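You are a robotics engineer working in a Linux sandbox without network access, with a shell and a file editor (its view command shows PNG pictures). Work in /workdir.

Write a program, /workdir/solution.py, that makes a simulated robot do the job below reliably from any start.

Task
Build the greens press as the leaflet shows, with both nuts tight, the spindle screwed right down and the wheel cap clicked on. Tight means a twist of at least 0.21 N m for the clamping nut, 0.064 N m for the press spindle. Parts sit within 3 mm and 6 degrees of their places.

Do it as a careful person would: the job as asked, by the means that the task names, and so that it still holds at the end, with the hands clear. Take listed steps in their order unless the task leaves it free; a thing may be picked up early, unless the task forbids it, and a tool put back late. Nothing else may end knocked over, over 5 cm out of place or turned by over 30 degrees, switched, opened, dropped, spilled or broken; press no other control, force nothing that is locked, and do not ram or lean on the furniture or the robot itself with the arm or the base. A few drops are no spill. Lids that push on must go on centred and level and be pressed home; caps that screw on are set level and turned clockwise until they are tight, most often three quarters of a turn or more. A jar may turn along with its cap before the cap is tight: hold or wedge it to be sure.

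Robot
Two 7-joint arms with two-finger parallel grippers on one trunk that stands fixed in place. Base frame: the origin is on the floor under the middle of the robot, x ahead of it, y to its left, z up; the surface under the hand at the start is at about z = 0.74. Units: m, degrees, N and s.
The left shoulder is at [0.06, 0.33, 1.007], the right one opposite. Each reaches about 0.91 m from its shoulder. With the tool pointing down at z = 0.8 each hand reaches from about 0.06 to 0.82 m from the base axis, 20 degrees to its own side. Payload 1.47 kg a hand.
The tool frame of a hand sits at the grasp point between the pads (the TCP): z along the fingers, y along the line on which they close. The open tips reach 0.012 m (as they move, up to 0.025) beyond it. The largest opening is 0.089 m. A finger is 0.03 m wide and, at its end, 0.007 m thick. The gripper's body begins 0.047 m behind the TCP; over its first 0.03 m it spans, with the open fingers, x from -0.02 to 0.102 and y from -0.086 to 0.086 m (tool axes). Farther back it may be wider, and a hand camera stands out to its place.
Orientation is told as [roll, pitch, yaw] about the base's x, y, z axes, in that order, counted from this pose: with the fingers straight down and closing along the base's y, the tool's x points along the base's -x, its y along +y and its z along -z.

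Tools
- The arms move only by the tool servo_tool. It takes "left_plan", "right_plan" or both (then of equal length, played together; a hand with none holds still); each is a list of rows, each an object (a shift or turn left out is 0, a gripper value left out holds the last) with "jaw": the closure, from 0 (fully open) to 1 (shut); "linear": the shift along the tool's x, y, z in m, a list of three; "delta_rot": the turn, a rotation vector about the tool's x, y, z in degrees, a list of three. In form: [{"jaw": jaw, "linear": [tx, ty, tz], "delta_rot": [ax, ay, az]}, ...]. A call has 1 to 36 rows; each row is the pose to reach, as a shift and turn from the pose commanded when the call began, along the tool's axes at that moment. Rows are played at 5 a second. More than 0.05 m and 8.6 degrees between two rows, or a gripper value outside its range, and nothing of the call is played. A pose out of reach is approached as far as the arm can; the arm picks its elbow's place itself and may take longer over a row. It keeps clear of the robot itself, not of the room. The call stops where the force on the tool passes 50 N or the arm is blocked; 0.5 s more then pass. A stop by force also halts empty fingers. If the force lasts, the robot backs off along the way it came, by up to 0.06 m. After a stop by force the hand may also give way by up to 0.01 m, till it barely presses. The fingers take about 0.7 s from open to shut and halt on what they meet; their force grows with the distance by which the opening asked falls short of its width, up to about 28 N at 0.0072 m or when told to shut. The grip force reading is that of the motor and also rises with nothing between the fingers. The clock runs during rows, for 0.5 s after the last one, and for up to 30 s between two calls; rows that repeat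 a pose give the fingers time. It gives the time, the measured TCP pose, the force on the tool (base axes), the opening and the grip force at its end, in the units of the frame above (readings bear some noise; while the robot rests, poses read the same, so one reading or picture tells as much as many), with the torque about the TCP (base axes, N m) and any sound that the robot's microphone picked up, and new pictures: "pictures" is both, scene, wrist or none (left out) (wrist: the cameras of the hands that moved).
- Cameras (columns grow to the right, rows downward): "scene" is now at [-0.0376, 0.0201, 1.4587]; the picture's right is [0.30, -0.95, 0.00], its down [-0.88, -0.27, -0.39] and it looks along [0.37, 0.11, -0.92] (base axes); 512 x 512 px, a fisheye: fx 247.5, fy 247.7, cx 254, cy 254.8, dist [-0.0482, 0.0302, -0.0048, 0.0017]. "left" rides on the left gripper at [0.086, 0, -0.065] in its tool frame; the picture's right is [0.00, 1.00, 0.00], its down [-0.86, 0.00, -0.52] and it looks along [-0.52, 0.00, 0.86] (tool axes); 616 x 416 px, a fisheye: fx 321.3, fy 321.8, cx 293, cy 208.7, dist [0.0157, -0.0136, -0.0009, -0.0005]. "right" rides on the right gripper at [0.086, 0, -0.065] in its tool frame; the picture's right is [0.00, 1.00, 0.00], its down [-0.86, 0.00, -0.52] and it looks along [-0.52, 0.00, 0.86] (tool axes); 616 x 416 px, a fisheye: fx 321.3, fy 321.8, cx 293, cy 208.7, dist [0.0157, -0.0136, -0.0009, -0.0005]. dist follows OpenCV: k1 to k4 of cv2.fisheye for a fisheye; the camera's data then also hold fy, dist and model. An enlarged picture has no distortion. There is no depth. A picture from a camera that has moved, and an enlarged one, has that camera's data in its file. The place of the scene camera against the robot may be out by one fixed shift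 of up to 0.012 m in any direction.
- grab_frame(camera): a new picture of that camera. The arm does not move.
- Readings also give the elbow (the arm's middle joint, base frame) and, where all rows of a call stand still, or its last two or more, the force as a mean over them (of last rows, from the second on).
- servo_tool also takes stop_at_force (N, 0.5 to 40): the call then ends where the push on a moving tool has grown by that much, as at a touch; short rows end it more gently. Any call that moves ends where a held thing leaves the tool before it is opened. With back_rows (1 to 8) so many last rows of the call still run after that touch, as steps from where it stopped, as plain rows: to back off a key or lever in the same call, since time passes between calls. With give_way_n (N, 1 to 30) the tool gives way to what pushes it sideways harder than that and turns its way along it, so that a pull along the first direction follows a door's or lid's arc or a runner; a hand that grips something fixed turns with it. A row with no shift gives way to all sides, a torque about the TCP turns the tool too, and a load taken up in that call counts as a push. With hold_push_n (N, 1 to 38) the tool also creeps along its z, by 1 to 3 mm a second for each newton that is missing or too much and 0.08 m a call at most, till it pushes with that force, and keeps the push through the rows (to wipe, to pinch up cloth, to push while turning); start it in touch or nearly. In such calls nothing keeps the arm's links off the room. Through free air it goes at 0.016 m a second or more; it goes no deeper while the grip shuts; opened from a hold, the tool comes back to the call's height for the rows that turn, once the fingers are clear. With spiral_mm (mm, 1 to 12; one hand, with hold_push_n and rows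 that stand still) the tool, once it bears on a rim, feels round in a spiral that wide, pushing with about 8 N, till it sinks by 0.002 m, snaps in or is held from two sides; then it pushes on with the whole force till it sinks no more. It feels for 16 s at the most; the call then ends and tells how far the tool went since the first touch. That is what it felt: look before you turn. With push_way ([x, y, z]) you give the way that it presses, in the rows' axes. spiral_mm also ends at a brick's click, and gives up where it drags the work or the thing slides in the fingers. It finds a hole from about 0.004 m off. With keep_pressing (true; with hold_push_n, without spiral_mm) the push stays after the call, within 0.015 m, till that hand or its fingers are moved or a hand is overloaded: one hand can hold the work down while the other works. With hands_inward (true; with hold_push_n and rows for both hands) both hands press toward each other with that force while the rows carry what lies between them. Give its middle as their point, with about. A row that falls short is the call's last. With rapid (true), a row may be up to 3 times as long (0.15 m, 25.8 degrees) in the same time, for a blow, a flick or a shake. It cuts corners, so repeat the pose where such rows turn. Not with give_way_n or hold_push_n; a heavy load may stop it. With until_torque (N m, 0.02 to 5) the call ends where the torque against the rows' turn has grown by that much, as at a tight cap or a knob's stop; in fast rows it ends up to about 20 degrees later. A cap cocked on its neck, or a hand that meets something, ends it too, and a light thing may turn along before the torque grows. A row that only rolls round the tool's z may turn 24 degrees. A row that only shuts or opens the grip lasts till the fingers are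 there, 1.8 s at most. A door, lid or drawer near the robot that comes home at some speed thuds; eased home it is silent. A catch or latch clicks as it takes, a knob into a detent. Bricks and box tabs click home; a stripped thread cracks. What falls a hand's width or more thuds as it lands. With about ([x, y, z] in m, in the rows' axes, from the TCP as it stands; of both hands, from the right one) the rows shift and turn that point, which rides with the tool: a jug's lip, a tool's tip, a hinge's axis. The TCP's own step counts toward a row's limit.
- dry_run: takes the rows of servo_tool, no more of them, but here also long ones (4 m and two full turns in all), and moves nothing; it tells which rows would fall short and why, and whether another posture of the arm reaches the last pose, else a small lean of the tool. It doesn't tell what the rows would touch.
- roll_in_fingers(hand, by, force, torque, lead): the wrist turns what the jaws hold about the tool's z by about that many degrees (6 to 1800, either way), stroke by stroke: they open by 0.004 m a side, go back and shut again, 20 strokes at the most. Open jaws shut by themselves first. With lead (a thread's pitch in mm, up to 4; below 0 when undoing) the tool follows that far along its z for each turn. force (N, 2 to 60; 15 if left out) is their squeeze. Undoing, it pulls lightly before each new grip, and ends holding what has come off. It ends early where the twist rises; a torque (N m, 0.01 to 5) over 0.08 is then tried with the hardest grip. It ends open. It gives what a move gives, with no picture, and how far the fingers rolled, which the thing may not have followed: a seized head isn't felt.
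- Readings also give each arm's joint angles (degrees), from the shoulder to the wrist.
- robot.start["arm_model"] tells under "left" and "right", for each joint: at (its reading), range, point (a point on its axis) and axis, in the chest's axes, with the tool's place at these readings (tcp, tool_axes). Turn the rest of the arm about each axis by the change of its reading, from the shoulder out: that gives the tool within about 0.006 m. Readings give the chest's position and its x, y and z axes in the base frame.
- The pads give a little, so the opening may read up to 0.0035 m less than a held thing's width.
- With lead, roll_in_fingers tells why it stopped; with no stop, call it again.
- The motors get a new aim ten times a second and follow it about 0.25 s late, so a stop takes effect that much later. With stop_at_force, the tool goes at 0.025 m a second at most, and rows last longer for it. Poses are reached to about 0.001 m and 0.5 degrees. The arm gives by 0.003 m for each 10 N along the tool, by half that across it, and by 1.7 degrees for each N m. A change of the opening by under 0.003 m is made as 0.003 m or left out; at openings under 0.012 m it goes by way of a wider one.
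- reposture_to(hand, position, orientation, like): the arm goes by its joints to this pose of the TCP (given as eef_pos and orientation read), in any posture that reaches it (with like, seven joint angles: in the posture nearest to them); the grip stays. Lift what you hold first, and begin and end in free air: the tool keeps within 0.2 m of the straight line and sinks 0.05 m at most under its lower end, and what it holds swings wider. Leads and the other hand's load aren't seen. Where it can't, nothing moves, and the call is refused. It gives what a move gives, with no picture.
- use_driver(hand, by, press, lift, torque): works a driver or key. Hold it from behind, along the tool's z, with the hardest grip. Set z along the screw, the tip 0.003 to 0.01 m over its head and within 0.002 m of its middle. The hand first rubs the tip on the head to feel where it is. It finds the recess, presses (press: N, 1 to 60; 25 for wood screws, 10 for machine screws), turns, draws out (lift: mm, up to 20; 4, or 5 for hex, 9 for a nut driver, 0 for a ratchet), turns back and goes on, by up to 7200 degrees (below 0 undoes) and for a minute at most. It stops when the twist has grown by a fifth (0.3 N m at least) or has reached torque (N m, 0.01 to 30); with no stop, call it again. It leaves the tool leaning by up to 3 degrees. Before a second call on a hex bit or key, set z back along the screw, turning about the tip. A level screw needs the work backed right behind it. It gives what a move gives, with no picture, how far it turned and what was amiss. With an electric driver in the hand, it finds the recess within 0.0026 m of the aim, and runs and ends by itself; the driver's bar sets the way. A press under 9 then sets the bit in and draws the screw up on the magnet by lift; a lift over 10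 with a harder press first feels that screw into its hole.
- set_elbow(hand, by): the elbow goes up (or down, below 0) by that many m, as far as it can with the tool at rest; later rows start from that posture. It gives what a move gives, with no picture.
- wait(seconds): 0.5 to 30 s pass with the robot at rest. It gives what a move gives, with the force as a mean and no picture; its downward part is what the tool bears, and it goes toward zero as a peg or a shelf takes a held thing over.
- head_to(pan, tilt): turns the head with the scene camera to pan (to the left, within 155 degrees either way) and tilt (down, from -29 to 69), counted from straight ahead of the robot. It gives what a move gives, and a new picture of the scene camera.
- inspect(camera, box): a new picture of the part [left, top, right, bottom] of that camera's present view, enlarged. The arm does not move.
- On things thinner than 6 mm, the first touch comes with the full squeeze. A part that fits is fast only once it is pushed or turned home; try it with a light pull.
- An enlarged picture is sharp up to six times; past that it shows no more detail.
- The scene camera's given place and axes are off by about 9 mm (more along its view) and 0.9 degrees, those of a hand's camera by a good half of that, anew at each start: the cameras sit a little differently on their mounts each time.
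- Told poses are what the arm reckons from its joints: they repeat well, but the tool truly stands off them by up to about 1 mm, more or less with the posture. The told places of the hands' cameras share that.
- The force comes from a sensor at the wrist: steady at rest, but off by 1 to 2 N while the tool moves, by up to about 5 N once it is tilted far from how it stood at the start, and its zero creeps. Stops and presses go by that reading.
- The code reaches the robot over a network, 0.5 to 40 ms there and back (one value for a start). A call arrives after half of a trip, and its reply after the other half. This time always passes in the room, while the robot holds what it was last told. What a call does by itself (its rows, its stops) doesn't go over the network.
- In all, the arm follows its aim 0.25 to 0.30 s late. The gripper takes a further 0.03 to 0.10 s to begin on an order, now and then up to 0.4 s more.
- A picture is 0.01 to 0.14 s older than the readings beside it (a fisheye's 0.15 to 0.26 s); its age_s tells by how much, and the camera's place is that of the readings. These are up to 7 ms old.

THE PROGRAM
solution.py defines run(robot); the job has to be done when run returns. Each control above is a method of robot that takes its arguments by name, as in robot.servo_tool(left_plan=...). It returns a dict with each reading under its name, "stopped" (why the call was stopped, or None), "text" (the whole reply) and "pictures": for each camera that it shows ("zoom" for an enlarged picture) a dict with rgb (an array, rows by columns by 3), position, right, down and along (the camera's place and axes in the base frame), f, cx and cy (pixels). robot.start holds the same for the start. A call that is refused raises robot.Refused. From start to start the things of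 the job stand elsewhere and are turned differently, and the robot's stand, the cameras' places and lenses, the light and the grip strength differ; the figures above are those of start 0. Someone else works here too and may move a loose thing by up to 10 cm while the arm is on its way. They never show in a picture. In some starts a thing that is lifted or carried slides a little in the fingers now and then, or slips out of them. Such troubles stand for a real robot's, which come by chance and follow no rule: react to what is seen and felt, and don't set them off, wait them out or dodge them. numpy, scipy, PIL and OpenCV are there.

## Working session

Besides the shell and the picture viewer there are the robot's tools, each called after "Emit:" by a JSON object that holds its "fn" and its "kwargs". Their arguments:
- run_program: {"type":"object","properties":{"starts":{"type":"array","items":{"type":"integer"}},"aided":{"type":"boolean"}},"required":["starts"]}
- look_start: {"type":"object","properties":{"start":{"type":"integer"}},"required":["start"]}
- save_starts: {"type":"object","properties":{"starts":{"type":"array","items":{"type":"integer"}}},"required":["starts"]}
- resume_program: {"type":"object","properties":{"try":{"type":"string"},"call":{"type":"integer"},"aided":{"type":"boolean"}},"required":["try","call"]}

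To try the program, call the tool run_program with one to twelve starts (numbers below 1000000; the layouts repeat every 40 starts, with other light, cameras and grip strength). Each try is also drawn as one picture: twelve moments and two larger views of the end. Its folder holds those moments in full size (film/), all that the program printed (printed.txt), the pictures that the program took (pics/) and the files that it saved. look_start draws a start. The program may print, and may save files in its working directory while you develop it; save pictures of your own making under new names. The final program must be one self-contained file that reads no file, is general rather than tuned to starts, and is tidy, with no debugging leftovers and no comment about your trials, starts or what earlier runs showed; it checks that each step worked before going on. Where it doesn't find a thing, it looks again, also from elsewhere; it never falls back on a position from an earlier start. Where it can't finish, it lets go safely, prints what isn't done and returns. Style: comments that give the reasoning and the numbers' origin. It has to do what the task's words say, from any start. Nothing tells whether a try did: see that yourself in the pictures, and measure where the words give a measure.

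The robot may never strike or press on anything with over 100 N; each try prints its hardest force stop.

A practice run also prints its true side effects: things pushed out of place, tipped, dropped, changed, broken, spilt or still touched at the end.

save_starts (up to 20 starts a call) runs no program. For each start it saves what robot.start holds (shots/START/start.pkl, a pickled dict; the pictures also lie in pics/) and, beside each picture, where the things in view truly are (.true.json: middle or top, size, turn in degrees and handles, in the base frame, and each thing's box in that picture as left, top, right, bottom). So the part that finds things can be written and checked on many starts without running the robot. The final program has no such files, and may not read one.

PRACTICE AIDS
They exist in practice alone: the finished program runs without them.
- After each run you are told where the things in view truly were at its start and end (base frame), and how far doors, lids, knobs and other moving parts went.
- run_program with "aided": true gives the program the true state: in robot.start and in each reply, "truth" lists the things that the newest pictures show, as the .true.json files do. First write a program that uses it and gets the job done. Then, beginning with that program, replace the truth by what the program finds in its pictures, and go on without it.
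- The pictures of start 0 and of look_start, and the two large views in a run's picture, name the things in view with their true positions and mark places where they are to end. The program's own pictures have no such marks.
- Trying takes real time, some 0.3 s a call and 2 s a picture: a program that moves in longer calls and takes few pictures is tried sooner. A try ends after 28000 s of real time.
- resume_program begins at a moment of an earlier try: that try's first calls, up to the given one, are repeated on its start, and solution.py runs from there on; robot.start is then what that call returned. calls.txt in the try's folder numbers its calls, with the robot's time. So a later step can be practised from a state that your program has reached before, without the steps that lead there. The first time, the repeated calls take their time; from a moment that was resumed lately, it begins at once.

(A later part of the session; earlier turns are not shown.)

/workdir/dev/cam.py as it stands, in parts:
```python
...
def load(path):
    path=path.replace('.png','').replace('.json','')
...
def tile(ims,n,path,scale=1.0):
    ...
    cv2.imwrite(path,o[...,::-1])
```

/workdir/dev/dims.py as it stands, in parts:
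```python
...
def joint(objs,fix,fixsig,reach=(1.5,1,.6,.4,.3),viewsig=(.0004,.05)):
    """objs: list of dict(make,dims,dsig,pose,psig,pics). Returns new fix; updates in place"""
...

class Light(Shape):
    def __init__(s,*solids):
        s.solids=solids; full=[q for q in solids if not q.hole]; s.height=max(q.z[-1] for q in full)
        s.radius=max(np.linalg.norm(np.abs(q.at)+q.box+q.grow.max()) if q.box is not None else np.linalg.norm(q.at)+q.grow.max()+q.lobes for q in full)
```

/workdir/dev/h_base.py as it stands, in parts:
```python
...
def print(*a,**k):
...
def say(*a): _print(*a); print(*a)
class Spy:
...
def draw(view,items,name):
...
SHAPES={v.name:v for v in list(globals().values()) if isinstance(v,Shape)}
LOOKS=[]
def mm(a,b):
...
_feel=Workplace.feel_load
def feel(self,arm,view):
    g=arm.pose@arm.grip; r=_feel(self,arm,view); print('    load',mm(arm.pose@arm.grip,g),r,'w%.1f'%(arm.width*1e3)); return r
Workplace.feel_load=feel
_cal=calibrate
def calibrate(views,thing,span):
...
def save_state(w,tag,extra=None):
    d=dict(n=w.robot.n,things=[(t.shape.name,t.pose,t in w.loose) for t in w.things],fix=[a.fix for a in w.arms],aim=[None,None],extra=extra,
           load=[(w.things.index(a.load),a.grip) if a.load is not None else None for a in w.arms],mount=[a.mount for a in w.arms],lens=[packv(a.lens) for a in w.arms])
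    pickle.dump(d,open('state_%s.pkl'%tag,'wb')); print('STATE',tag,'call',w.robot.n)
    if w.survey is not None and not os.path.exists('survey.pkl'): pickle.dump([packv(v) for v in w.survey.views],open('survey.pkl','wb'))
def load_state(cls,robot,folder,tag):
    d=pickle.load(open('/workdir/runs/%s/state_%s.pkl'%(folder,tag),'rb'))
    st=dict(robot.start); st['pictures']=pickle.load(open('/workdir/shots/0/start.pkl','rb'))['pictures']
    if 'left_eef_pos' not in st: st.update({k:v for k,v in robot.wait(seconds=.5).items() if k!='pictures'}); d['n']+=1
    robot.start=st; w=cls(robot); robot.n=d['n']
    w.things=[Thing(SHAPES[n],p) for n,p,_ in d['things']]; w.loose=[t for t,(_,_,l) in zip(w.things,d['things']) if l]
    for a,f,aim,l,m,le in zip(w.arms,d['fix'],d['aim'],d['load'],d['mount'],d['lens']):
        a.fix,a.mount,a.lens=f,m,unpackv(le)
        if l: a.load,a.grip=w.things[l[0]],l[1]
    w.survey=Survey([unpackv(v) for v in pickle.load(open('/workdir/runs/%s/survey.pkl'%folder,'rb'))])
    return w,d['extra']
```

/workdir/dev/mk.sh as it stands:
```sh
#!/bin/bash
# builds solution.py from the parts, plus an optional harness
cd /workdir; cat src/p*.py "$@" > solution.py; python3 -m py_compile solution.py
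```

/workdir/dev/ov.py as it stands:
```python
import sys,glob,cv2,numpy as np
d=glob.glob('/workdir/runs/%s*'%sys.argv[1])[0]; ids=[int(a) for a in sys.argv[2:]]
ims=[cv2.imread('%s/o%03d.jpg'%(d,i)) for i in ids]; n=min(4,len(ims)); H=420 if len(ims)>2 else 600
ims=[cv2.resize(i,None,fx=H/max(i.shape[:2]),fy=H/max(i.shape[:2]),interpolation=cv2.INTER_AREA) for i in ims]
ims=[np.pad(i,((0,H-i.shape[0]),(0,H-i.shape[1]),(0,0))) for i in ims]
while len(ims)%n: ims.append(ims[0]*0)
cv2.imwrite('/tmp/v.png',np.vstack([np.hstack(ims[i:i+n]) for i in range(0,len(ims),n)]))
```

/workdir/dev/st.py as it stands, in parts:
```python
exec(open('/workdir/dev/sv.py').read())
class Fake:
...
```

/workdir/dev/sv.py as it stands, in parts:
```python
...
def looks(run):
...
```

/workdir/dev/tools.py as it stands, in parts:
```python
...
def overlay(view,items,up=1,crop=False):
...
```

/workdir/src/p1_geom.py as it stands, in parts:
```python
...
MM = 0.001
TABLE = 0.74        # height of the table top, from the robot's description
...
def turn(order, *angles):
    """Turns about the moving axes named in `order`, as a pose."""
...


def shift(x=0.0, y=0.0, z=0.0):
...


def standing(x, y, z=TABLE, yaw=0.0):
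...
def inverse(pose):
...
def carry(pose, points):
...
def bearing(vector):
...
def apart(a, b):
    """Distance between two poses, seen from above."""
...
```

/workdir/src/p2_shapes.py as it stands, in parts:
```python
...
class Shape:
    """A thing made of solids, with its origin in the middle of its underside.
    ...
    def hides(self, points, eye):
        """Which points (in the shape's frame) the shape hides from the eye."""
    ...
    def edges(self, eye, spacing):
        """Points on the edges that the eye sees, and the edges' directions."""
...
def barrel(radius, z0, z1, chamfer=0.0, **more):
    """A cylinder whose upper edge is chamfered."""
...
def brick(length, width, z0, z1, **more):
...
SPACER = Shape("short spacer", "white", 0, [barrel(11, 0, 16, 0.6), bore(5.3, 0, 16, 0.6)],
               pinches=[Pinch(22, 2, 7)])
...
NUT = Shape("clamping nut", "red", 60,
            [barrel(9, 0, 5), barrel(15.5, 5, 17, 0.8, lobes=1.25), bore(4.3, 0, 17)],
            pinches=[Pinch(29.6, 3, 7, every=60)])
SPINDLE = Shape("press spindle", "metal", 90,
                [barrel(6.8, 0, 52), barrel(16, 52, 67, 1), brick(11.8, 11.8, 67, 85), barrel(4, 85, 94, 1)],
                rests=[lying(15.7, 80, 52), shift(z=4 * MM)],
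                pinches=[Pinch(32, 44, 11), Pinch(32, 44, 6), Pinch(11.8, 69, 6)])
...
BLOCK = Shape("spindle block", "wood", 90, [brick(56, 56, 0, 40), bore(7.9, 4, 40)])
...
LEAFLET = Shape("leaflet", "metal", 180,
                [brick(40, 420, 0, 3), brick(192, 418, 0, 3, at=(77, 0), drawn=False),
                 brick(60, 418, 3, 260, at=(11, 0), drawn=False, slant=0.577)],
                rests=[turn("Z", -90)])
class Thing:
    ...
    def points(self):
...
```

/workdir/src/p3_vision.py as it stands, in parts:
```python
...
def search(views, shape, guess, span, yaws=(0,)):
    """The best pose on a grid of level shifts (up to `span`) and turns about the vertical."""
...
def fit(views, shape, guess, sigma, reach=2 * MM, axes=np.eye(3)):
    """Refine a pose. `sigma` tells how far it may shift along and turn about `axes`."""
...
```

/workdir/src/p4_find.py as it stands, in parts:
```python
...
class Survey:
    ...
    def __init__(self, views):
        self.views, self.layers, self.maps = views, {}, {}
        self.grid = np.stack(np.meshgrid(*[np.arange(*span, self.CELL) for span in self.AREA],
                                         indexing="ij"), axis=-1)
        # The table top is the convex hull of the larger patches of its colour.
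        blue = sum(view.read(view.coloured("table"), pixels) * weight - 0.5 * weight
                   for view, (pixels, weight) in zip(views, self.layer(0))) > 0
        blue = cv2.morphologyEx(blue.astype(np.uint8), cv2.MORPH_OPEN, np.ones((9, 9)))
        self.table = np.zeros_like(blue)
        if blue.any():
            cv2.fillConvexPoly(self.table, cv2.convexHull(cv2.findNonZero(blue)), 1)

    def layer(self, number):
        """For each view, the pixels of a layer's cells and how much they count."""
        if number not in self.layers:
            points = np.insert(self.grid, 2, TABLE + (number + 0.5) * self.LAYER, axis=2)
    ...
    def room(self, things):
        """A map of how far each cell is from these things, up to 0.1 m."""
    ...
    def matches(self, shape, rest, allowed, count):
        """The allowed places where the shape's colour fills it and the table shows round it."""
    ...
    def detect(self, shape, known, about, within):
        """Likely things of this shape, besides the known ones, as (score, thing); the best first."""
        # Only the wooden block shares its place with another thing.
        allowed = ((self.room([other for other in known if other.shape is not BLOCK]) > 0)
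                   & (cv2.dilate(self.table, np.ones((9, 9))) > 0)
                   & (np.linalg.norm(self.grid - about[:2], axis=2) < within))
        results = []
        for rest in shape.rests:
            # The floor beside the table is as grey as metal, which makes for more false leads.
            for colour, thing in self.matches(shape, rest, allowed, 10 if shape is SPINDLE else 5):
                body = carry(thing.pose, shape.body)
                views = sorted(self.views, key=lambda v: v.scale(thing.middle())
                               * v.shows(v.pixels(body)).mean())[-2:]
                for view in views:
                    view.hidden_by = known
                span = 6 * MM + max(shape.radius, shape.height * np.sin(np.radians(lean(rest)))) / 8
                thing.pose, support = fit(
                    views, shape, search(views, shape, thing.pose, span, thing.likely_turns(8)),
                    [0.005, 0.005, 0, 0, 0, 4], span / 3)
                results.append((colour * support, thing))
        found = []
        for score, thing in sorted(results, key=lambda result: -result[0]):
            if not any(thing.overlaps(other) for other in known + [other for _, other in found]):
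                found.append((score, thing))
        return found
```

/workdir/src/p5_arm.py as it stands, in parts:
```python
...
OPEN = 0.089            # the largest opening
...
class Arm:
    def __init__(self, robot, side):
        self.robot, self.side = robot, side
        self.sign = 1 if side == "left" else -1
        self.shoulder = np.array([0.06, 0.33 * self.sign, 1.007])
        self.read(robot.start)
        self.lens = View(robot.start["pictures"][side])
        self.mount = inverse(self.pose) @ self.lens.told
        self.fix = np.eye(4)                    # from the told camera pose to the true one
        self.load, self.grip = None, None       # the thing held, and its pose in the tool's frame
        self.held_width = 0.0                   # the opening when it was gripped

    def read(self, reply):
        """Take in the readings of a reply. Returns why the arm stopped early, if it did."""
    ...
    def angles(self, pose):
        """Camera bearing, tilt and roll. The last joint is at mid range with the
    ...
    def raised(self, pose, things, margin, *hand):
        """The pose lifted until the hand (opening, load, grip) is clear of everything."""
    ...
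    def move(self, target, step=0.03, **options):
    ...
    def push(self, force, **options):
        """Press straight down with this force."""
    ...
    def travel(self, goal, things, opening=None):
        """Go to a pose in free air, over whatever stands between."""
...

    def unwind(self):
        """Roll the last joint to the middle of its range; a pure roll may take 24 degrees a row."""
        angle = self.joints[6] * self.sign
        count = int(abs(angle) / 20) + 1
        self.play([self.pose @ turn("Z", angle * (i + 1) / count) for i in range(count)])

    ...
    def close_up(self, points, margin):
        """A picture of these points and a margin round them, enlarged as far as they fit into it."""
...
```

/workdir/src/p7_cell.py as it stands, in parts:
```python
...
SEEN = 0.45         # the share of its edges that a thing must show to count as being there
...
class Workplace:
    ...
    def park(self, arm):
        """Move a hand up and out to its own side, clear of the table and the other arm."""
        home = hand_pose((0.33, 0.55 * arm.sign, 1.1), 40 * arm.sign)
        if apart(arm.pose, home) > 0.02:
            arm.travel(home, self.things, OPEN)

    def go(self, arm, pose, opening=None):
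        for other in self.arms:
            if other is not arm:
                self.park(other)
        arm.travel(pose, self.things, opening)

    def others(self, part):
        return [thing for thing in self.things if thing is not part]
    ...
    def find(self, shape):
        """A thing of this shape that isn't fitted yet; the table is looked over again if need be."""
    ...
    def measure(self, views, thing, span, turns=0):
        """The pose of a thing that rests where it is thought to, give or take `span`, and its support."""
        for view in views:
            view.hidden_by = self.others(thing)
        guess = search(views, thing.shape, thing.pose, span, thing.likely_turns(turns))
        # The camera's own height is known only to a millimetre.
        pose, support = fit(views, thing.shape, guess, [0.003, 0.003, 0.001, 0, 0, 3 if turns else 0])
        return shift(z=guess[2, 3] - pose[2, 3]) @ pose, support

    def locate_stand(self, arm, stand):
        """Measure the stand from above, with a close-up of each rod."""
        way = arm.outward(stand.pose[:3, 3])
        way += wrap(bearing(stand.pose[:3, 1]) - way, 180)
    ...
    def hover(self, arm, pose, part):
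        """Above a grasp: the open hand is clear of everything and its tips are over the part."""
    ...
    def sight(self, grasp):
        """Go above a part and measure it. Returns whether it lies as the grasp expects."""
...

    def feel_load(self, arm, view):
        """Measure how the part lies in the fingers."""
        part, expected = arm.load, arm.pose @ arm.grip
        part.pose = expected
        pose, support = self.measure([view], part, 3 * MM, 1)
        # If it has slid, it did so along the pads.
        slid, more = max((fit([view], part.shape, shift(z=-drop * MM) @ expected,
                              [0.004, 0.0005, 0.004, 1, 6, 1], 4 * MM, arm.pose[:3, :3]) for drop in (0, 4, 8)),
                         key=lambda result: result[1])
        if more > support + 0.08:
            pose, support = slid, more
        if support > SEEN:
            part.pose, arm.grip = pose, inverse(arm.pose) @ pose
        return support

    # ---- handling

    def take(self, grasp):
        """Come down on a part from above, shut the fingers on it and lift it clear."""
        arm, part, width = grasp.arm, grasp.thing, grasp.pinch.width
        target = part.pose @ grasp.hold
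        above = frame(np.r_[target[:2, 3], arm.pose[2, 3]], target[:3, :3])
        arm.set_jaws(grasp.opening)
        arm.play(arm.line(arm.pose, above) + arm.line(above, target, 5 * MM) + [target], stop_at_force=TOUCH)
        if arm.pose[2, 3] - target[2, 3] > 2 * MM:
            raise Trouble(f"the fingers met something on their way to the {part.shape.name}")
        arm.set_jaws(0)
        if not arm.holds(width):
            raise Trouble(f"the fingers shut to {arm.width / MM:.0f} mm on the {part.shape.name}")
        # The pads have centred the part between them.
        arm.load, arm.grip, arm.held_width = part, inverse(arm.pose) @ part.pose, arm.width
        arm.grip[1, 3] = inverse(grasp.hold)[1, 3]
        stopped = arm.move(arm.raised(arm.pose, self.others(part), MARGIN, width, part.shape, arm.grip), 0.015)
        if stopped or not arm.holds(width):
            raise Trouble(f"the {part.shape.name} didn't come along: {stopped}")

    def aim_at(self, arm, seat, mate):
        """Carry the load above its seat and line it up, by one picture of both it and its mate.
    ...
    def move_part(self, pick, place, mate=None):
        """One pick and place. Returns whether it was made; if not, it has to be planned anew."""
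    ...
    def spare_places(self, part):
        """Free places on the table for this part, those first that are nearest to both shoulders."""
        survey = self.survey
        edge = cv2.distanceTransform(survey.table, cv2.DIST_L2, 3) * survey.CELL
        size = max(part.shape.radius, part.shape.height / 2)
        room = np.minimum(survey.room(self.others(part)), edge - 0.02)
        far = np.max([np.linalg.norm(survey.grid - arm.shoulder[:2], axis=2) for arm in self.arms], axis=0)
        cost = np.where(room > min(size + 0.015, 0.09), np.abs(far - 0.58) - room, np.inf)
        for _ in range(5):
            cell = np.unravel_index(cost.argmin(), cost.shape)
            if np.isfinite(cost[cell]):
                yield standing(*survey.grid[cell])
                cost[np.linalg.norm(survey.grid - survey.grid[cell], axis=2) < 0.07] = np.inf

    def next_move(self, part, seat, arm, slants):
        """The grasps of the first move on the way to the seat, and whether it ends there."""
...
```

View /tmp/v.png

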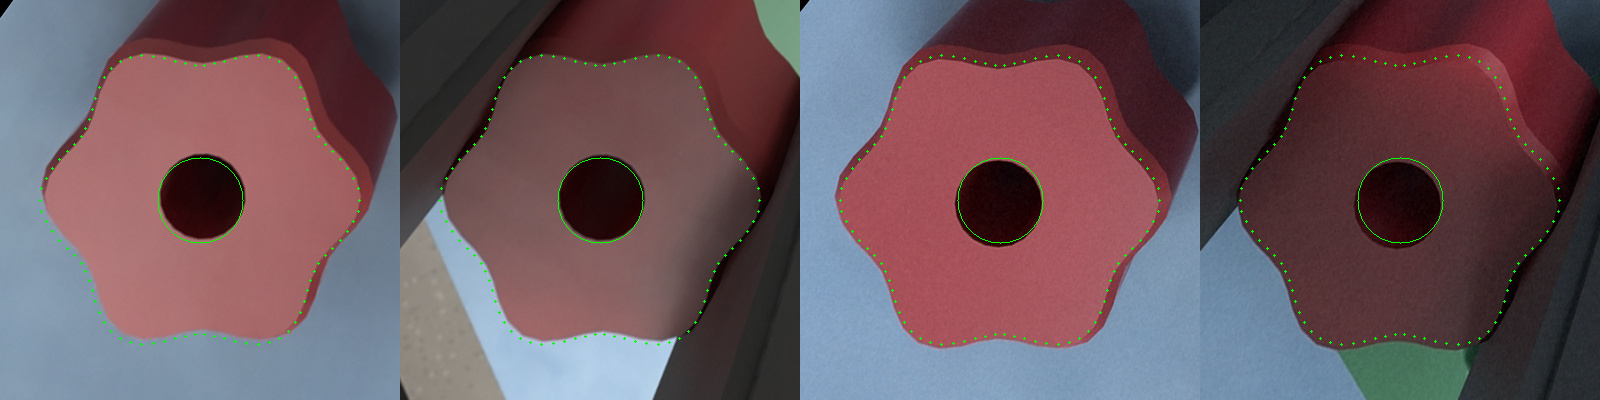

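```bash
cd /workdir && python3 - <<'EOF'
def sub(f,a,b,n=1):
    s=open(f).read(); assert s.count(a)>=1,(f,a); open(f,'w').write(s.replace(a,b) if n==0 else s.replace(a,b,n))
def between(f,a,b,new):
    s=open(f).read(); i=s.index(a); j=s.index(b,i); open(f,'w').write(s[:i]+new+s[j:])
f='src/p7_cell.py'
sub(f,'''        # The camera's own height is known only to a millimetre.
        pose, support = fit(views, thing.shape, guess, [0.003, 0.003, 0.001, 0, 0, 3 if turns else 0])
        return shift(z=guess[2, 3] - pose[2, 3]) @ pose, support
''','''        pose, support = fit(views, thing.shape, guess, [0.003, 0.003, 0.001, 0, 0, 3 if turns else 0])
        # One picture tells the distance poorly, so go along the line of sight to the known height.
        seen = carry(pose, views[0].edges(thing.shape, pose)[0] if support else [(0, 0, 0)])
        ray = seen.mean(0) - views[0].pose[:3, 3] if len(seen) else np.array([0, 0, -1])
        return shift(*ray * (guess[2, 3] - pose[2, 3]) / ray[2]) @ pose, support
''')
between(f,'    def feel_load','    # ---- handling','''    def feel_load(self, arm, view):
        """Check how the part lies in the fingers. Returns whether it has slid."""
        part = arm.load
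        part.pose = arm.pose @ arm.grip
        pose, support = self.measure([view], part, 3 * MM, 1)
        if apart(pose, part.pose) < 0.8 * MM and support > arm.grip_support - 0.2:
            return False
        # Between the pads it can only sink, and swing about the line on which they close.
        axes = turn("Z", bearing(arm.pose[:3, 1]) - 90)[:3, :3]
        pose, support = max((fit([view], part.shape, shift(z=-drop * MM) @ part.pose,
                                 [0.0002, 0.0002, 0.004, 0, 6, 0], 4 * MM, axes) for drop in (0, 4, 8)),
                            key=lambda result: result[1])
        if support > SEEN:
            part.pose, arm.grip, arm.grip_support = pose, inverse(arm.pose) @ pose, support
        return True

''')
between(f,'        # The pads have centred the part between them.','        stopped = arm.move(arm.raised(arm.pose, self.others(part)','''        # The pads have centred the part between them; while it still rests, its height is sure.
        grip = inverse(arm.pose) @ part.pose
        grip[1, 3] = inverse(grasp.hold)[1, 3]
        part.pose = arm.pose @ grip
        pose, support = self.measure([arm.close_up(part.points(), 6 * MM)], part, 3 * MM, 2)
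        arm.load, arm.held_width, arm.grip_support = part, arm.width, support
        arm.grip = inverse(arm.pose) @ pose if support > SEEN else grip
''')
sub('src/p5_arm.py','''        self.held_width = 0.0                   # the opening when it was gripped
''','''        self.held_width = 0.0                   # the opening when it was gripped
        self.grip_support = 0.0                 # how well a picture then matched that pose
''')
sub(f,'''        if apart(arm.pose, home) > 0.02:
            arm.travel(home, self.things, OPEN)

    def go(self, arm, pose, opening=None):
        for other in self.arms:
            if other is not arm:
                self.park(other)
''','''        if apart(arm.pose, home) > 0.02:
            arm.travel(home, self.things, OPEN)
        if arm.twisted():
            arm.untwist()

    def go(self, arm, pose, opening=None):
        for other in self.arms:
            if other is not arm or (arm.twisted() and arm.load is None):
                self.park(other)
''')
sub('src/p5_arm.py','''    def unwind(self):''','''    def twisted(self):
        """Whether the shoulder has flipped over, which leaves its joints close to their ends."""
        return abs(self.joints[2]) > 80

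    def untwist(self):
        """Go to the same pose with the elbow up and the shoulder's joints near their middles."""
        self.read(self.robot.reposture_to(
            hand=self.side, position=self.reply[self.side + "_eef_pos"],
            orientation=self.reply[self.side + "_orientation"], like=[0, -25, 0, 120, 0, 85, 0]))

    def unwind(self):''')
f='src/p4_find.py'
sub(f,'''        allowed = ((self.room([other for other in known if other.shape is not BLOCK]) > 0)
                   & (cv2.dilate(self.table, np.ones((9, 9))) > 0)
''','''        allowed = ((self.room([other for other in known if other.shape is not BLOCK]) > 0)
                   & (self.inland > (-0.01 if shape in (SPINDLE, LEAFLET) else 0.01))
''')
sub(f,'''cv2.convexHull(cv2.findNonZero(blue)), 1)
''','''cv2.convexHull(cv2.findNonZero(blue)), 1)
        # How far each cell is from the table's edge; negative outside.
        self.inland = self.CELL * (cv2.distanceTransform(self.table, cv2.DIST_L2, 3)
                                   - cv2.distanceTransform(1 - self.table, cv2.DIST_L2, 3))
''')
sub(f,'''            # The floor beside the table is as grey as metal, which makes for more false leads.
            for colour, thing in self.matches(shape, rest, allowed, 10 if shape is SPINDLE else 5):
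''','''            # The floor and the wall beside the table are grey and white, which makes for false leads.
            for colour, thing in self.matches(shape, rest, allowed, 14 if shape in (SPINDLE, SPACER) else 5):
''')
sub(f,'''                results.append((colour * support, thing))
''','''                # What is mostly hidden may match by chance.
                eye = views[-1].pose[:3, 3]
                hidden = np.any([other.shape.hides(carry(inverse(other.pose), body), carry(inverse(other.pose), eye))
                                 for other in known if other.shape is LEAFLET] + [np.zeros(len(body), bool)], axis=0)
                results.append((colour * support * (1 - hidden.mean()), thing))
''')
sub('src/p7_cell.py','''        edge = cv2.distanceTransform(survey.table, cv2.DIST_L2, 3) * survey.CELL
''','')
sub('src/p7_cell.py','edge - 0.02','survey.inland - 0.02')
f='dev/h_base.py'
sub(f,"load=[(w.things.index(a.load),a.grip) if","load=[(w.things.index(a.load),a.grip,a.held_width,a.grip_support) if")
sub(f,"        if l: a.load,a.grip=w.things[l[0]],l[1]","        if l: a.load,a.grip,a.held_width,a.grip_support=w.things[l[0]],*l[1:]")
sub(f,"r=_feel(self,arm,view); print('    load',mm(arm.pose@arm.grip,g),r,'w%.1f'%(arm.width*1e3)); return r","r=_feel(self,arm,view)\n    if r: print('    SLID',mm(arm.pose@arm.grip,g),'%.2f w%.1f'%(arm.grip_support,arm.width*1e3)); draw(view,[(arm.load.shape,arm.load.pose)],'slid')\n    return r")
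EOF
cat > dev/h_t2.py <<'EOF'
def run(robot):
    robot=Spy(robot); t0=time.time()
    try:
        w,ex=load_state(Workplace,robot,'022_start73','w2'); done={k:w.things[i] for k,i in ex.items()}
        S=done['stand']; L=w.arms[1]; R=w.arms[0]
        w.locate_stand(L,S); say('stand',S.pose[:2,3],bearing(S.pose[:3,0]))
        seat=S.pose@standing(-.105,0,.181)
        part=w.find(NUT)
        (pick,place),last=w.next_move(part,seat,L,(0,)); arm=pick.arm
        w.sight(pick); w.take(pick)
        s=w.aim_at(arm,place.pose@inverse(pick.hold),S)
        save_state(w,'n0',ex); say('seat',s[:3,3],'call',robot.n)
        def tr():
            v=arm.close_up(carry(s,NUT.body),15*MM); draw(v,[],'roll')
            return 'z%.1f'%(((arm.pose@arm.grip)[2,3]-TABLE)*1e3),mm(arm.pose@arm.grip,s),arm.force,[[t.get(k) for k in ('centre','yaw','tilt','foot_top_z')] for t in robot.truth if t['name']=='clamping nut' and t['centre'][2]>.8]
        arm.move(shift(z=-12*MM)@s@inverse(arm.grip),2*MM,stop_at_force=4); say(tr())
        arm.push(6,spiral_mm=2.5); say(arm.reply['text'].split('\n')[-2:],tr())
        for i in range(3):
            r=robot.roll_in_fingers(hand=arm.side,by=360,force=15,torque=0.3,lead=1.25); arm.read(r); say(r['text'].split('\n')[-4:],r['left_moment'],r['left_width'])
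            say(tr())
            if arm.width<.01: break
    except Exception: say(traceback.format_exc())
    pickle.dump(LOOKS,open('looks.pkl','wb'))
EOF
dev/mk.sh dev/h_base.py dev/h_t2.py
```

```text
(no output)
```

Emit:
{"fn": "resume_program", "kwargs": {"try": "022_start73", "call": 363, "aided": true}}

```text
start 73: the program ran to its end; ended at 827 s after 25 calls; force stops 0; side effects: none; picture: runs/026_start73/film.png
truly, at the start (base frame, m): press stand middle [0.575, 0.148, 0.83], turned -95.0 degrees; drip dish middle [0.557, 0.406, 0.754], turned -88.0 degrees; cross trivet middle [0.477, 0.604, 0.746], turned 116.0 degrees; strainer cup middle [0.382, 0.403, 0.77], turned -82.0 degrees; press plate middle [0.611, -0.11, 0.777], turned -4.0 degrees; long sleeve middle [0.647, 0.586, 0.803], turned -107.0 degrees; cross beam middle [0.333, 0.166, 0.746], turned -83.0 degrees; short spacer middle [0.332, -0.049, 0.748], turned -93.0 degrees; thick washer middle [0.402, -0.255, 0.744], turned 22.0 degrees; long sleeve middle [0.631, 0.533, 0.803], turned -107.0 degrees; cross beam middle [0.431, 0.144, 0.746], turned -93.0 degrees; short spacer middle [0.362, -0.119, 0.748], turned -41.0 degrees; thick washer middle [0.337, -0.249, 0.744], turned -25.0 degrees; square bush middle [0.601, -0.228, 0.753], turned -66.0 degrees; hand wheel middle [0.449, -0.062, 0.749], turned -91.0 degrees; clamping nut middle [0.477, -0.199, 0.748], turned 171.0 degrees
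truly, at the end (base frame, m): press stand middle [0.575, 0.148, 0.83], turned -95.0 degrees; drip dish middle [0.573, 0.146, 0.764], turned -155.0 degrees; strainer cup middle [0.572, 0.147, 0.796], turned -176.0 degrees; press plate middle [0.573, 0.147, 0.807], turned 21.0 degrees; long sleeve middle [0.565, 0.043, 0.805], turned -174.0 degrees; cross beam middle [0.574, 0.147, 0.866], turned -95.0 degrees; thick washer middle [0.566, 0.043, 0.905], turned 46.0 degrees; long sleeve middle [0.584, 0.252, 0.805], turned -128.0 degrees; cross beam middle [0.575, 0.147, 0.895], turned -95.0 degrees; short spacer middle [0.565, 0.043, 0.88], turned -19.0 degrees; thick washer middle [0.583, 0.252, 0.906], turned 17.0 degrees; square bush middle [0.574, 0.147, 0.876], turned -6.0 degrees; hand wheel middle [0.449, -0.062, 0.749], turned -91.0 degrees; clamping nut middle [0.566, 0.043, 0.92], turned 170.0 degrees; clamping nut middle [0.501, -0.257, 0.748], turned 88.0 degrees; press spindle middle [0.611, -0.305, 0.787], turned -79.0 degrees
stand [0.5741 0.1477] 85.5055934064541
seat [0.5649 0.0427 0.921 ] call 378
('z175.6', '[-0.1 -0.2 -5.4|-0.0 0.1 0.1]', array([-1.4,  0.9,  0.4]), [[[0.566, 0.043, 0.924], 174.0, 0, [0.916, 0.933]]])
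['chest axes: [[1.0, 0.0, 0.0], [0.0, 1.0, 0.0001], [0.0, -0.0001, 1.0]]', 'head pan, tilt: [15.9, 39.2]'] ('z175.5', '[-0.5 -0.0 -5.5|-0.8 -1.2 1.1]', array([ 3.8, -2.8,  5.5]), [[[0.566, 0.043, 0.924], 171.0, 0, [0.916, 0.933]]])
['chest axes: [[1.0, 0.0, 0.0], [0.0, 1.0, 0.0], [0.0, 0.0, 1.0]]', 'head pan, tilt: [15.9, 39.2]', 'fingers rolled: 360.0', 'strokes: 4'] [-0.06, 0.04, 0.01] 0.0448
('z174.7', '[1.0 -0.7 -6.3|0.1 -0.9 2.6]', array([ 0.3,  0.3, -0.1]), [[[0.566, 0.043, 0.923], 171.0, 0, [0.914, 0.931]]])
['chest axes: [[1.0, 0.0, 0.0], [0.0, 1.0, 0.0], [0.0, 0.0, 1.0]]', 'head pan, tilt: [15.9, 39.2]', 'fingers rolled: 360.0', 'strokes: 4'] [-0.07, 0.12, 0.01] 0.0448
('z173.5', '[0.9 -1.5 -7.5|0.2 -1.1 2.3]', array([ 0.8,  0.4, -0.1]), [[[0.566, 0.043, 0.922], 170.0, 0, [0.913, 0.93]]])
['chest axes: [[1.0, 0.0, 0.0], [0.0, 1.0, 0.0], [0.0, 0.0, 1.0]]', 'head pan, tilt: [15.9, 39.2]', 'fingers rolled: 360.0', 'strokes: 3'] [-0.07, 0.07, 0.01] 0.0448
('z171.8', '[1.6 0.1 -9.2|1.6 -0.1 -177.7]', array([ 0.5,  0.4, -0.4]), [[[0.566, 0.043, 0.92], 170.0, 0, [0.912, 0.929]]])
```

```bash
cd /workdir && tail -3 runs/026_start73/calls.txt; cat > dev/h_t2.py <<'EOF'
def brief(r): return [l for l in r['text'].split('\n') if not l.startswith(('right','left','chest','head'))]
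def run(robot):
    robot=Spy(robot); t0=time.time()
    try:
        w,ex=load_state(Workplace,robot,'026_start73','n0'); done={k:w.things[i] for k,i in ex.items()}
        S=done['stand']; L=arm=w.arms[1]; R=w.arms[0]
        def tr(s,name='clamping nut'):
            v=arm.close_up(carry(s,NUT.body),25*MM); draw(v,[],'roll')
            return 'z%.1f'%(((arm.pose@arm.grip)[2,3]-TABLE)*1e3),mm(arm.pose@arm.grip,s),arm.force,[[t.get(k) for k in ('centre','yaw','tilt','foot_top_z')] for t in robot.truth if t['name']==name and t['centre'][2]>.8 and np.linalg.norm(t['centre'][:2]-s[:2,3])<.02]
        def screw(s,lead,torque,name='clamping nut'):
            for i in range(4):
                r=robot.roll_in_fingers(hand=arm.side,by=1800,force=15,torque=torque,lead=lead); arm.read(r); say(brief(r),r['left_moment'],r['left_width'])
                say(tr(s,name))
                if r['stopped']: break
        s=S.pose@standing(-.105,0,.168)
        screw(s,1.25,.3)
        part=arm.load; arm.load=None; part.pose=s; w.loose.remove(part)
        arm.move(w.hover(arm,arm.pose,part))
        seat=S.pose@standing(.105,0,.181)
        part=w.find(NUT)
        while True:
            (pick,place),last=w.next_move(part,seat,L,(0,))
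            if last: break
            say('stage',place.thing.pose[:3,3],pick.arm.side); w.move_part(pick,place)
        w.sight(pick); w.take(pick)
        s=w.aim_at(arm,place.pose@inverse(pick.hold),S)
        arm.move(shift(z=-12*MM)@s@inverse(arm.grip),2*MM,stop_at_force=4); say(tr(s))
        screw(s,1.25,.3)
        arm.load=None; part.pose=shift(z=-.013)@s; w.loose.remove(part)
        arm.move(w.hover(arm,arm.pose,part))
        save_state(w,'n2',ex); say('call',robot.n)
    except Exception: say(traceback.format_exc())
    pickle.dump(LOOKS,open('looks.pkl','wb'))
EOF
sed -i 's/robot.start=st; w=cls(robot); robot.n=d\[.n.\]/robot.start=st; w=cls(robot); robot.n=CALL or d["n"]/; s/^LOOKS=\[\]/LOOKS=[]; CALL=None/' dev/h_base.py; sed -i '1i CALL=388' dev/h_t2.py
dev/mk.sh dev/h_base.py dev/h_t2.py
```

```text
386 807.3 s inspect
387 826.8 s roll_in_fingers
388 826.8 s inspect
```

Emit:
{"fn": "resume_program", "kwargs": {"try": "026_start73", "call": 388, "aided": true}}

```text
start 73: the program ran to its end; ended at 1138 s after 43 calls; force stops 0; side effects: none; picture: runs/027_start73/film.png
truly, at the start (base frame, m): press stand middle [0.575, 0.148, 0.83], turned -95.0 degrees; drip dish middle [0.557, 0.406, 0.754], turned -88.0 degrees; cross trivet middle [0.477, 0.604, 0.746], turned 116.0 degrees; strainer cup middle [0.382, 0.403, 0.77], turned -82.0 degrees; press plate middle [0.611, -0.11, 0.777], turned -4.0 degrees; long sleeve middle [0.647, 0.586, 0.803], turned -107.0 degrees; cross beam middle [0.333, 0.166, 0.746], turned -83.0 degrees; short spacer middle [0.332, -0.049, 0.748], turned -93.0 degrees; thick washer middle [0.402, -0.255, 0.744], turned 22.0 degrees; long sleeve middle [0.631, 0.533, 0.803],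 turned -107.0 degrees; cross beam middle [0.431, 0.144, 0.746], turned -93.0 degrees; short spacer middle [0.362, -0.119, 0.748], turned -41.0 degrees; thick washer middle [0.337, -0.249, 0.744], turned -25.0 degrees; square bush middle [0.601, -0.228, 0.753], turned -66.0 degrees; hand wheel middle [0.449, -0.062, 0.749], turned -91.0 degrees; clamping nut middle [0.477, -0.199, 0.748], turned 171.0 degrees
truly, at the end (base frame, m): press stand middle [0.575, 0.148, 0.83], turned -95.0 degrees; drip dish middle [0.573, 0.146, 0.764], turned -155.0 degrees; strainer cup middle [0.572, 0.147, 0.796], turned -176.0 degrees; press plate middle [0.573, 0.147, 0.807], turned 21.0 degrees; long sleeve middle [0.565, 0.043, 0.805], turned -174.0 degrees; cross beam middle [0.574, 0.147, 0.866], turned -95.0 degrees; short spacer middle [0.584, 0.252, 0.88], turned -39.0 degrees; thick washer middle [0.566, 0.043, 0.904], turned 46.0 degrees; long sleeve middle [0.584, 0.252, 0.805], turned -128.0 degrees; cross beam middle [0.575, 0.147, 0.894], turned -95.0 degrees; short spacer middle [0.565, 0.043, 0.88], turned -19.0 degrees; thick washer middle [0.583, 0.252, 0.904], turned 17.0 degrees; square bush middle [0.574, 0.147, 0.875], turned -6.0 degrees; hand wheel middle [0.449, -0.062, 0.749], turned -91.0 degrees; clamping nut middle [0.566, 0.043, 0.917], turned 157.0 degrees; clamping nut middle [0.584, 0.252, 0.917], turned 97.0 degrees
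['t: 888.9', 'fingers rolled: 900.0', 'strokes: 6'] [-0.04, 0.06, 0.0] 0.0448
('z168.4', '[-0.2 0.4 0.4|-1.1 -0.3 122.2]', array([ 0.5,  0.2, -0.3]), [[[0.566, 0.043, 0.917], -10.0, 0, [0.909, 0.926]]])
['t: 921.6', 'fingers rolled: 182.0', 'strokes: 4', 'stopped: the twist at the wrist rose to the torque asked for'] [-0.06, 0.09, 0.01] 0.0448
('z167.8', '[-0.4 -0.9 -0.2|0.2 -1.6 -70.2]', array([ 0.6,  0.3, -0.3]), [[[0.566, 0.043, 0.917], 157.0, 0, [0.908, 0.925]]])
stage [0.3975 0.1425 0.74  ] right
('z175.8', '[-0.4 -0.7 -5.2|-0.1 0.1 -0.0]', array([ 0.6, -0.1,  0.3]), [[[0.584, 0.252, 0.924], 115.0, 0, [0.916, 0.933]]])
['t: 1038.6', 'fingers rolled: 1030.0', 'strokes: 7'] [0.0, 0.06, 0.01] 0.0461
('z172.4', '[-1.8 0.5 -8.6|0.0 0.2 -130.6]', array([ 0.4, -0.1, -0.5]), [[[0.584, 0.252, 0.921], 170.0, 0, [0.912, 0.929]]])
['t: 1100.3', 'fingers rolled: 900.0', 'strokes: 6'] [0.01, 0.06, 0.0] 0.0448
('z169.8', '[-1.1 0.5 -11.2|-0.4 -0.8 -130.6]', array([ 0.4, -0.1, -0.4]), [[[0.584, 0.252, 0.918], -9.0, 0, [0.909, 0.926]]])
['t: 1136.5', 'fingers rolled: 245.0', 'strokes: 4', 'stopped: the twist at the wrist rose to the torque asked for'] [-0.01, 0.1, 0.0] 0.0448
('z167.8', '[0.5 -1.4 -13.2|-0.6 0.1 19.8]', array([ 0.6,  0. , -0.2]), [[[0.584, 0.252, 0.917], 97.0, 0, [0.908, 0.925]]])
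call 431
```

```bash
cd /workdir && cat > dev/h_t2.py <<'EOF'
def brief(r): return [l for l in r['text'].split('\n') if not l.startswith(('right','left','chest','head'))]
def run(robot):
    robot=Spy(robot); t0=time.time()
    try:
        w,ex=load_state(Workplace,robot,'027_start73','n2'); done={k:w.things[i] for k,i in ex.items()}
        S=done['stand']; L=arm=w.arms[1]; R=w.arms[0]
        def tr(s,name='press spindle'):
            v=arm.close_up(carry(s,SPINDLE.body),25*MM); draw(v,[],'roll')
            return 'z%.1f'%(((arm.pose@arm.grip)[2,3]-TABLE)*1e3),mm(arm.pose@arm.grip,s),arm.force,[[t.get(k) for k in ('centre','yaw','tilt','foot_top_z')] for t in robot.truth if t['name']==name]
        seat=S.pose@standing(0,0,.148)
        part=w.find(SPINDLE)
        (pick,place),last=w.next_move(part,seat,L,(0,)); arm=pick.arm
        say('stage',place.thing.pose[:3,3],pick.arm.side,last,arm.angles(pick.pose),arm.angles(place.pose)); w.move_part(pick,place)
        say(tr(part.pose))
        (pick,place),last=w.next_move(part,seat,L,(0,)); arm=pick.arm
        w.sight(pick); w.take(pick)
        s=w.aim_at(arm,place.pose@inverse(pick.hold),done['bush'])
        save_state(w,'sp',ex); say('call',robot.n)
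        arm.move(shift(z=-15*MM)@s@inverse(arm.grip),2*MM,stop_at_force=4); say(tr(s))
        for i in range(8):
            r=robot.roll_in_fingers(hand=arm.side,by=360 if i<2 else 1800,force=15,torque=.1,lead=4 if i else 3); arm.read(r); say(brief(r),r['left_moment'],r['left_width'])
            say(tr(s))
            if r['stopped']: break
        save_state(w,'sp2',ex); say('call',robot.n)
    except Exception: say(traceback.format_exc())
    pickle.dump(LOOKS,open('looks.pkl','wb'))
EOF
dev/mk.sh dev/h_base.py dev/h_t2.py
```

```text
(no output)
```

Emit:
{"fn": "resume_program", "kwargs": {"try": "027_start73", "call": 431, "aided": true}}

```text
start 73: the program ran to its end; ended at 1258 s after 29 calls; force stops 0; side effects: gp spindle is still touched; picture: runs/028_start73/film.png
truly, at the start (base frame, m): press stand middle [0.575, 0.148, 0.83], turned -95.0 degrees; drip dish middle [0.557, 0.406, 0.754], turned -88.0 degrees; cross trivet middle [0.477, 0.604, 0.746], turned 116.0 degrees; strainer cup middle [0.382, 0.403, 0.77], turned -82.0 degrees; press plate middle [0.611, -0.11, 0.777], turned -4.0 degrees; long sleeve middle [0.647, 0.586, 0.803], turned -107.0 degrees; cross beam middle [0.333, 0.166, 0.746], turned -83.0 degrees; short spacer middle [0.332, -0.049, 0.748], turned -93.0 degrees; thick washer middle [0.402, -0.255, 0.744], turned 22.0 degrees; long sleeve middle [0.631, 0.533, 0.803], turned -107.0 degrees; cross beam middle [0.431, 0.144, 0.746], turned -93.0 degrees; short spacer middle [0.362, -0.119, 0.748], turned -41.0 degrees; thick washer middle [0.337, -0.249, 0.744], turned -25.0 degrees; square bush middle [0.601, -0.228, 0.753], turned -66.0 degrees; hand wheel middle [0.449, -0.062,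 0.749], turned -91.0 degrees; clamping nut middle [0.477, -0.199, 0.748], turned 171.0 degrees
truly, at the end (base frame, m): press stand middle [0.575, 0.148, 0.83], turned -95.0 degrees; drip dish middle [0.573, 0.146, 0.764], turned -155.0 degrees; strainer cup middle [0.572, 0.147, 0.796], turned -176.0 degrees; press plate middle [0.573, 0.147, 0.807], turned 21.0 degrees; long sleeve middle [0.565, 0.043, 0.805], turned -174.0 degrees; cross beam middle [0.574, 0.147, 0.866], turned -95.0 degrees; short spacer middle [0.584, 0.252, 0.88], turned -39.0 degrees; thick washer middle [0.566, 0.043, 0.904], turned 46.0 degrees; long sleeve middle [0.584, 0.252, 0.805], turned -128.0 degrees; cross beam middle [0.575, 0.147, 0.894], turned -95.0 degrees; thick washer middle [0.583, 0.252, 0.904], turned 17.0 degrees; square bush middle [0.574, 0.147, 0.875], turned -6.0 degrees; hand wheel middle [0.449, -0.062, 0.749], turned -91.0 degrees; clamping nut middle [0.566, 0.043, 0.917], turned 157.0 degrees; clamping nut middle [0.584, 0.252, 0.917], turned 97.0 degrees; press spindle middle [0.394, 0.14, 0.788], turned -15.0 degrees
stage [0.3975 0.1425 0.74  ] right False [ 6.7987 -0.     -0.    ] [60. -0. -0.]
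Traceback (most recent call last):
  File "solution.py", line 1411, in run
    say('stage',place.thing.pose[:3,3],pick.arm.side,last,arm.angles(pick.pose),arm.angles(place.pose)); w.move_part(pick,place)
                                                                                                         ~~~~~~~~~~~^^^^^^^^^^^^
  File "solution.py", line 1267, in move_part
    self.lower(pick.arm, seat)
    ~~~~~~~~~~^^^^^^^^^^^^^^^^
  File "solution.py", line 1249, in lower
    raise Trouble(f"the {arm.load.shape.name} sticks {(arm.pose[2, 3] - goal[2, 3]) / MM:.0f} mm above its seat")
<run_path>.Trouble: the press spindle sticks 3 mm above its seat
```

```bash
cd /workdir; cut -c1-200 runs/028_start73/log.txt | head -14; python3 dev/ov.py 028 1 2 3 4
```

```text
stage [0.3975 0.1425 0.74  ] right False [ 6.7987 -0.     -0.    ] [60. -0. -0.]
  o1 sight spindle [1.7 -1.2 0.0|0.0 0.0 -7.9] 0.48
  o2 take spindle [1.2 -0.2 0.0|0.0 -0.0 0.1] 0.41
  o3 feel_load spindle [-1.1 -1.5 0.0|0.0 0.0 -0.9] 0.42
    SLID [-1.0 -1.5 0.8|-1.8 1.1 -0.0] 0.51 w31.1
   #444 servo r {'stop_at_force': 5} z72.2 F [0.2, -0.4, -1.0] w 0.0311 stopped in row 9 (right hand): FORCE;  
   #447 servo r {'hold_push_n': 8, 'spiral_mm': 4} z71.5 F [-1.1, -1.2, 7.8] w 0.0308 the right tool went since the first touch: [-0.0002, -0.0008, -0.0004] 
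   #450 servo r {'hold_push_n': 8, 'spiral_mm': 4} z71.1 F [-0.8, -1.0, 6.5] w 0.0308 the right tool went since the first touch: [-0.0004, -0.0001, -0.0004] 
   #453 servo r {'hold_push_n': 8, 'spiral_mm': 4} z70.6 F [-0.2, 0.6, 6.8] w 0.0308 the right tool went since the first touch: [-0.0008, 0.0, -0.0005] 
   #456 servo r {'hold_push_n': 8, 'spiral_mm': 4} z70.3 F [0.7, -0.7, 6.6] w 0.0308 the right tool went since the first touch: [-0.0005, -0.0002, -0.0004] 
   #459 servo r {'hold_push_n': 8, 'spiral_mm': 4} z69.9 F [-1.0, -1.5, 7.9] w 0.0308 the right tool went since the first touch: [-0.0005, 0.0003, -0.0004] 
Traceback (most recent call last):
  File "solution.py", line 1411, in run
    say('stage',place.thing.pose[:3,3],pick.arm.side,last,arm.angles(pick.pose),arm.angles(place.pose)); w.move_part(pick,place)
```

View /tmp/v.png

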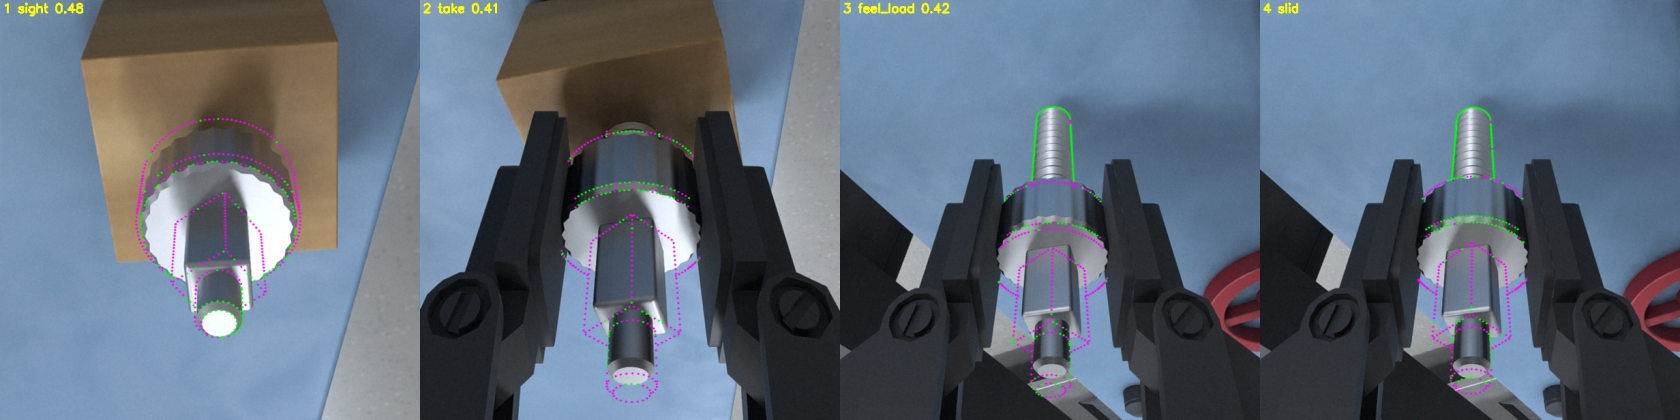

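```bash
cd /workdir && cat > /tmp/a.py <<'EOF'
exec(open('/workdir/dev/sv.py').read())
s=open('/workdir/dev/dims.py').read(); exec(s[s.index('def raw'):s.index('def obj')]); exec(s[s.index('class Light'):])
L=looks('028')
def make(rt,z1,rc,z2,a,z3,rp,z4): return Light(barrel(rt,0,z1),barrel(rc,z1,z2,.8),brick(a,a,z2,z3),barrel(rp,z3,z4,1))
objs=[]
for i,who,v,sh,p0,p,sup in L:
    v.hidden_by=[Thing(BLOCK,standing(.611,-.305))] if i<3 else []
    d=[6.8,52,15.5,67,11.8,85,4,94]; S=Shape('s','metal',90,make(*d).solids)
    g=search([v],S,shift(z=-.004)@p0,.005,np.arange(-45,45,3)); g,su=fit([v],S,g,[.003,.003,.001,1,1,3]); print(mm(g,p0),su)
    v.told=v.pose
    objs.append(dict(name=who,make=make,dims=d,dsig=[.2,1,.5,1,.3,1,.3,.01],pose=g,psig=[.003,.003,.0005,1,1,2],pics=[0],views=[v],guess=g))
joint(objs,np.eye(4),np.zeros(6),viewsig=(1e-6,1e-4))
for o in objs: print(np.round(o['dims'],2),mm(o['pose'],o['guess']),o['sup'])
tile([overlay(o['views'][0],[(o['make'](*o['dims']),o['pose'])]) for o in objs],3,'/tmp/v.png')
EOF
python3 /tmp/a.py
```

```text
[-2.1 -1.9 -4.0|-0.1 0.1 -40.2] 0.8760683760683761
[-3.4 0.0 -4.2|-0.1 0.2 -33.8] 0.8873239436619719
[-2.5 -3.6 -4.1|-0.3 0.3 -34.6] 0.9139784946236559
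[ 6.61 52.66 15.56 67.33 11.78 84.34  4.   94.  ] [0.6 -0.1 -0.1|-0.0 -0.4 -0.2] [0.71]
[ 6.8  51.92 15.47 67.01 11.7  85.03  3.96 94.  ] [-0.3 -0.1 0.1|-0.0 0.4 0.0] [0.65]
[ 6.99 51.62 15.55 66.77 11.85 85.05  3.99 94.  ] [-0.3 -0.7 -0.2|-0.2 0.1 0.3] [0.85]
```

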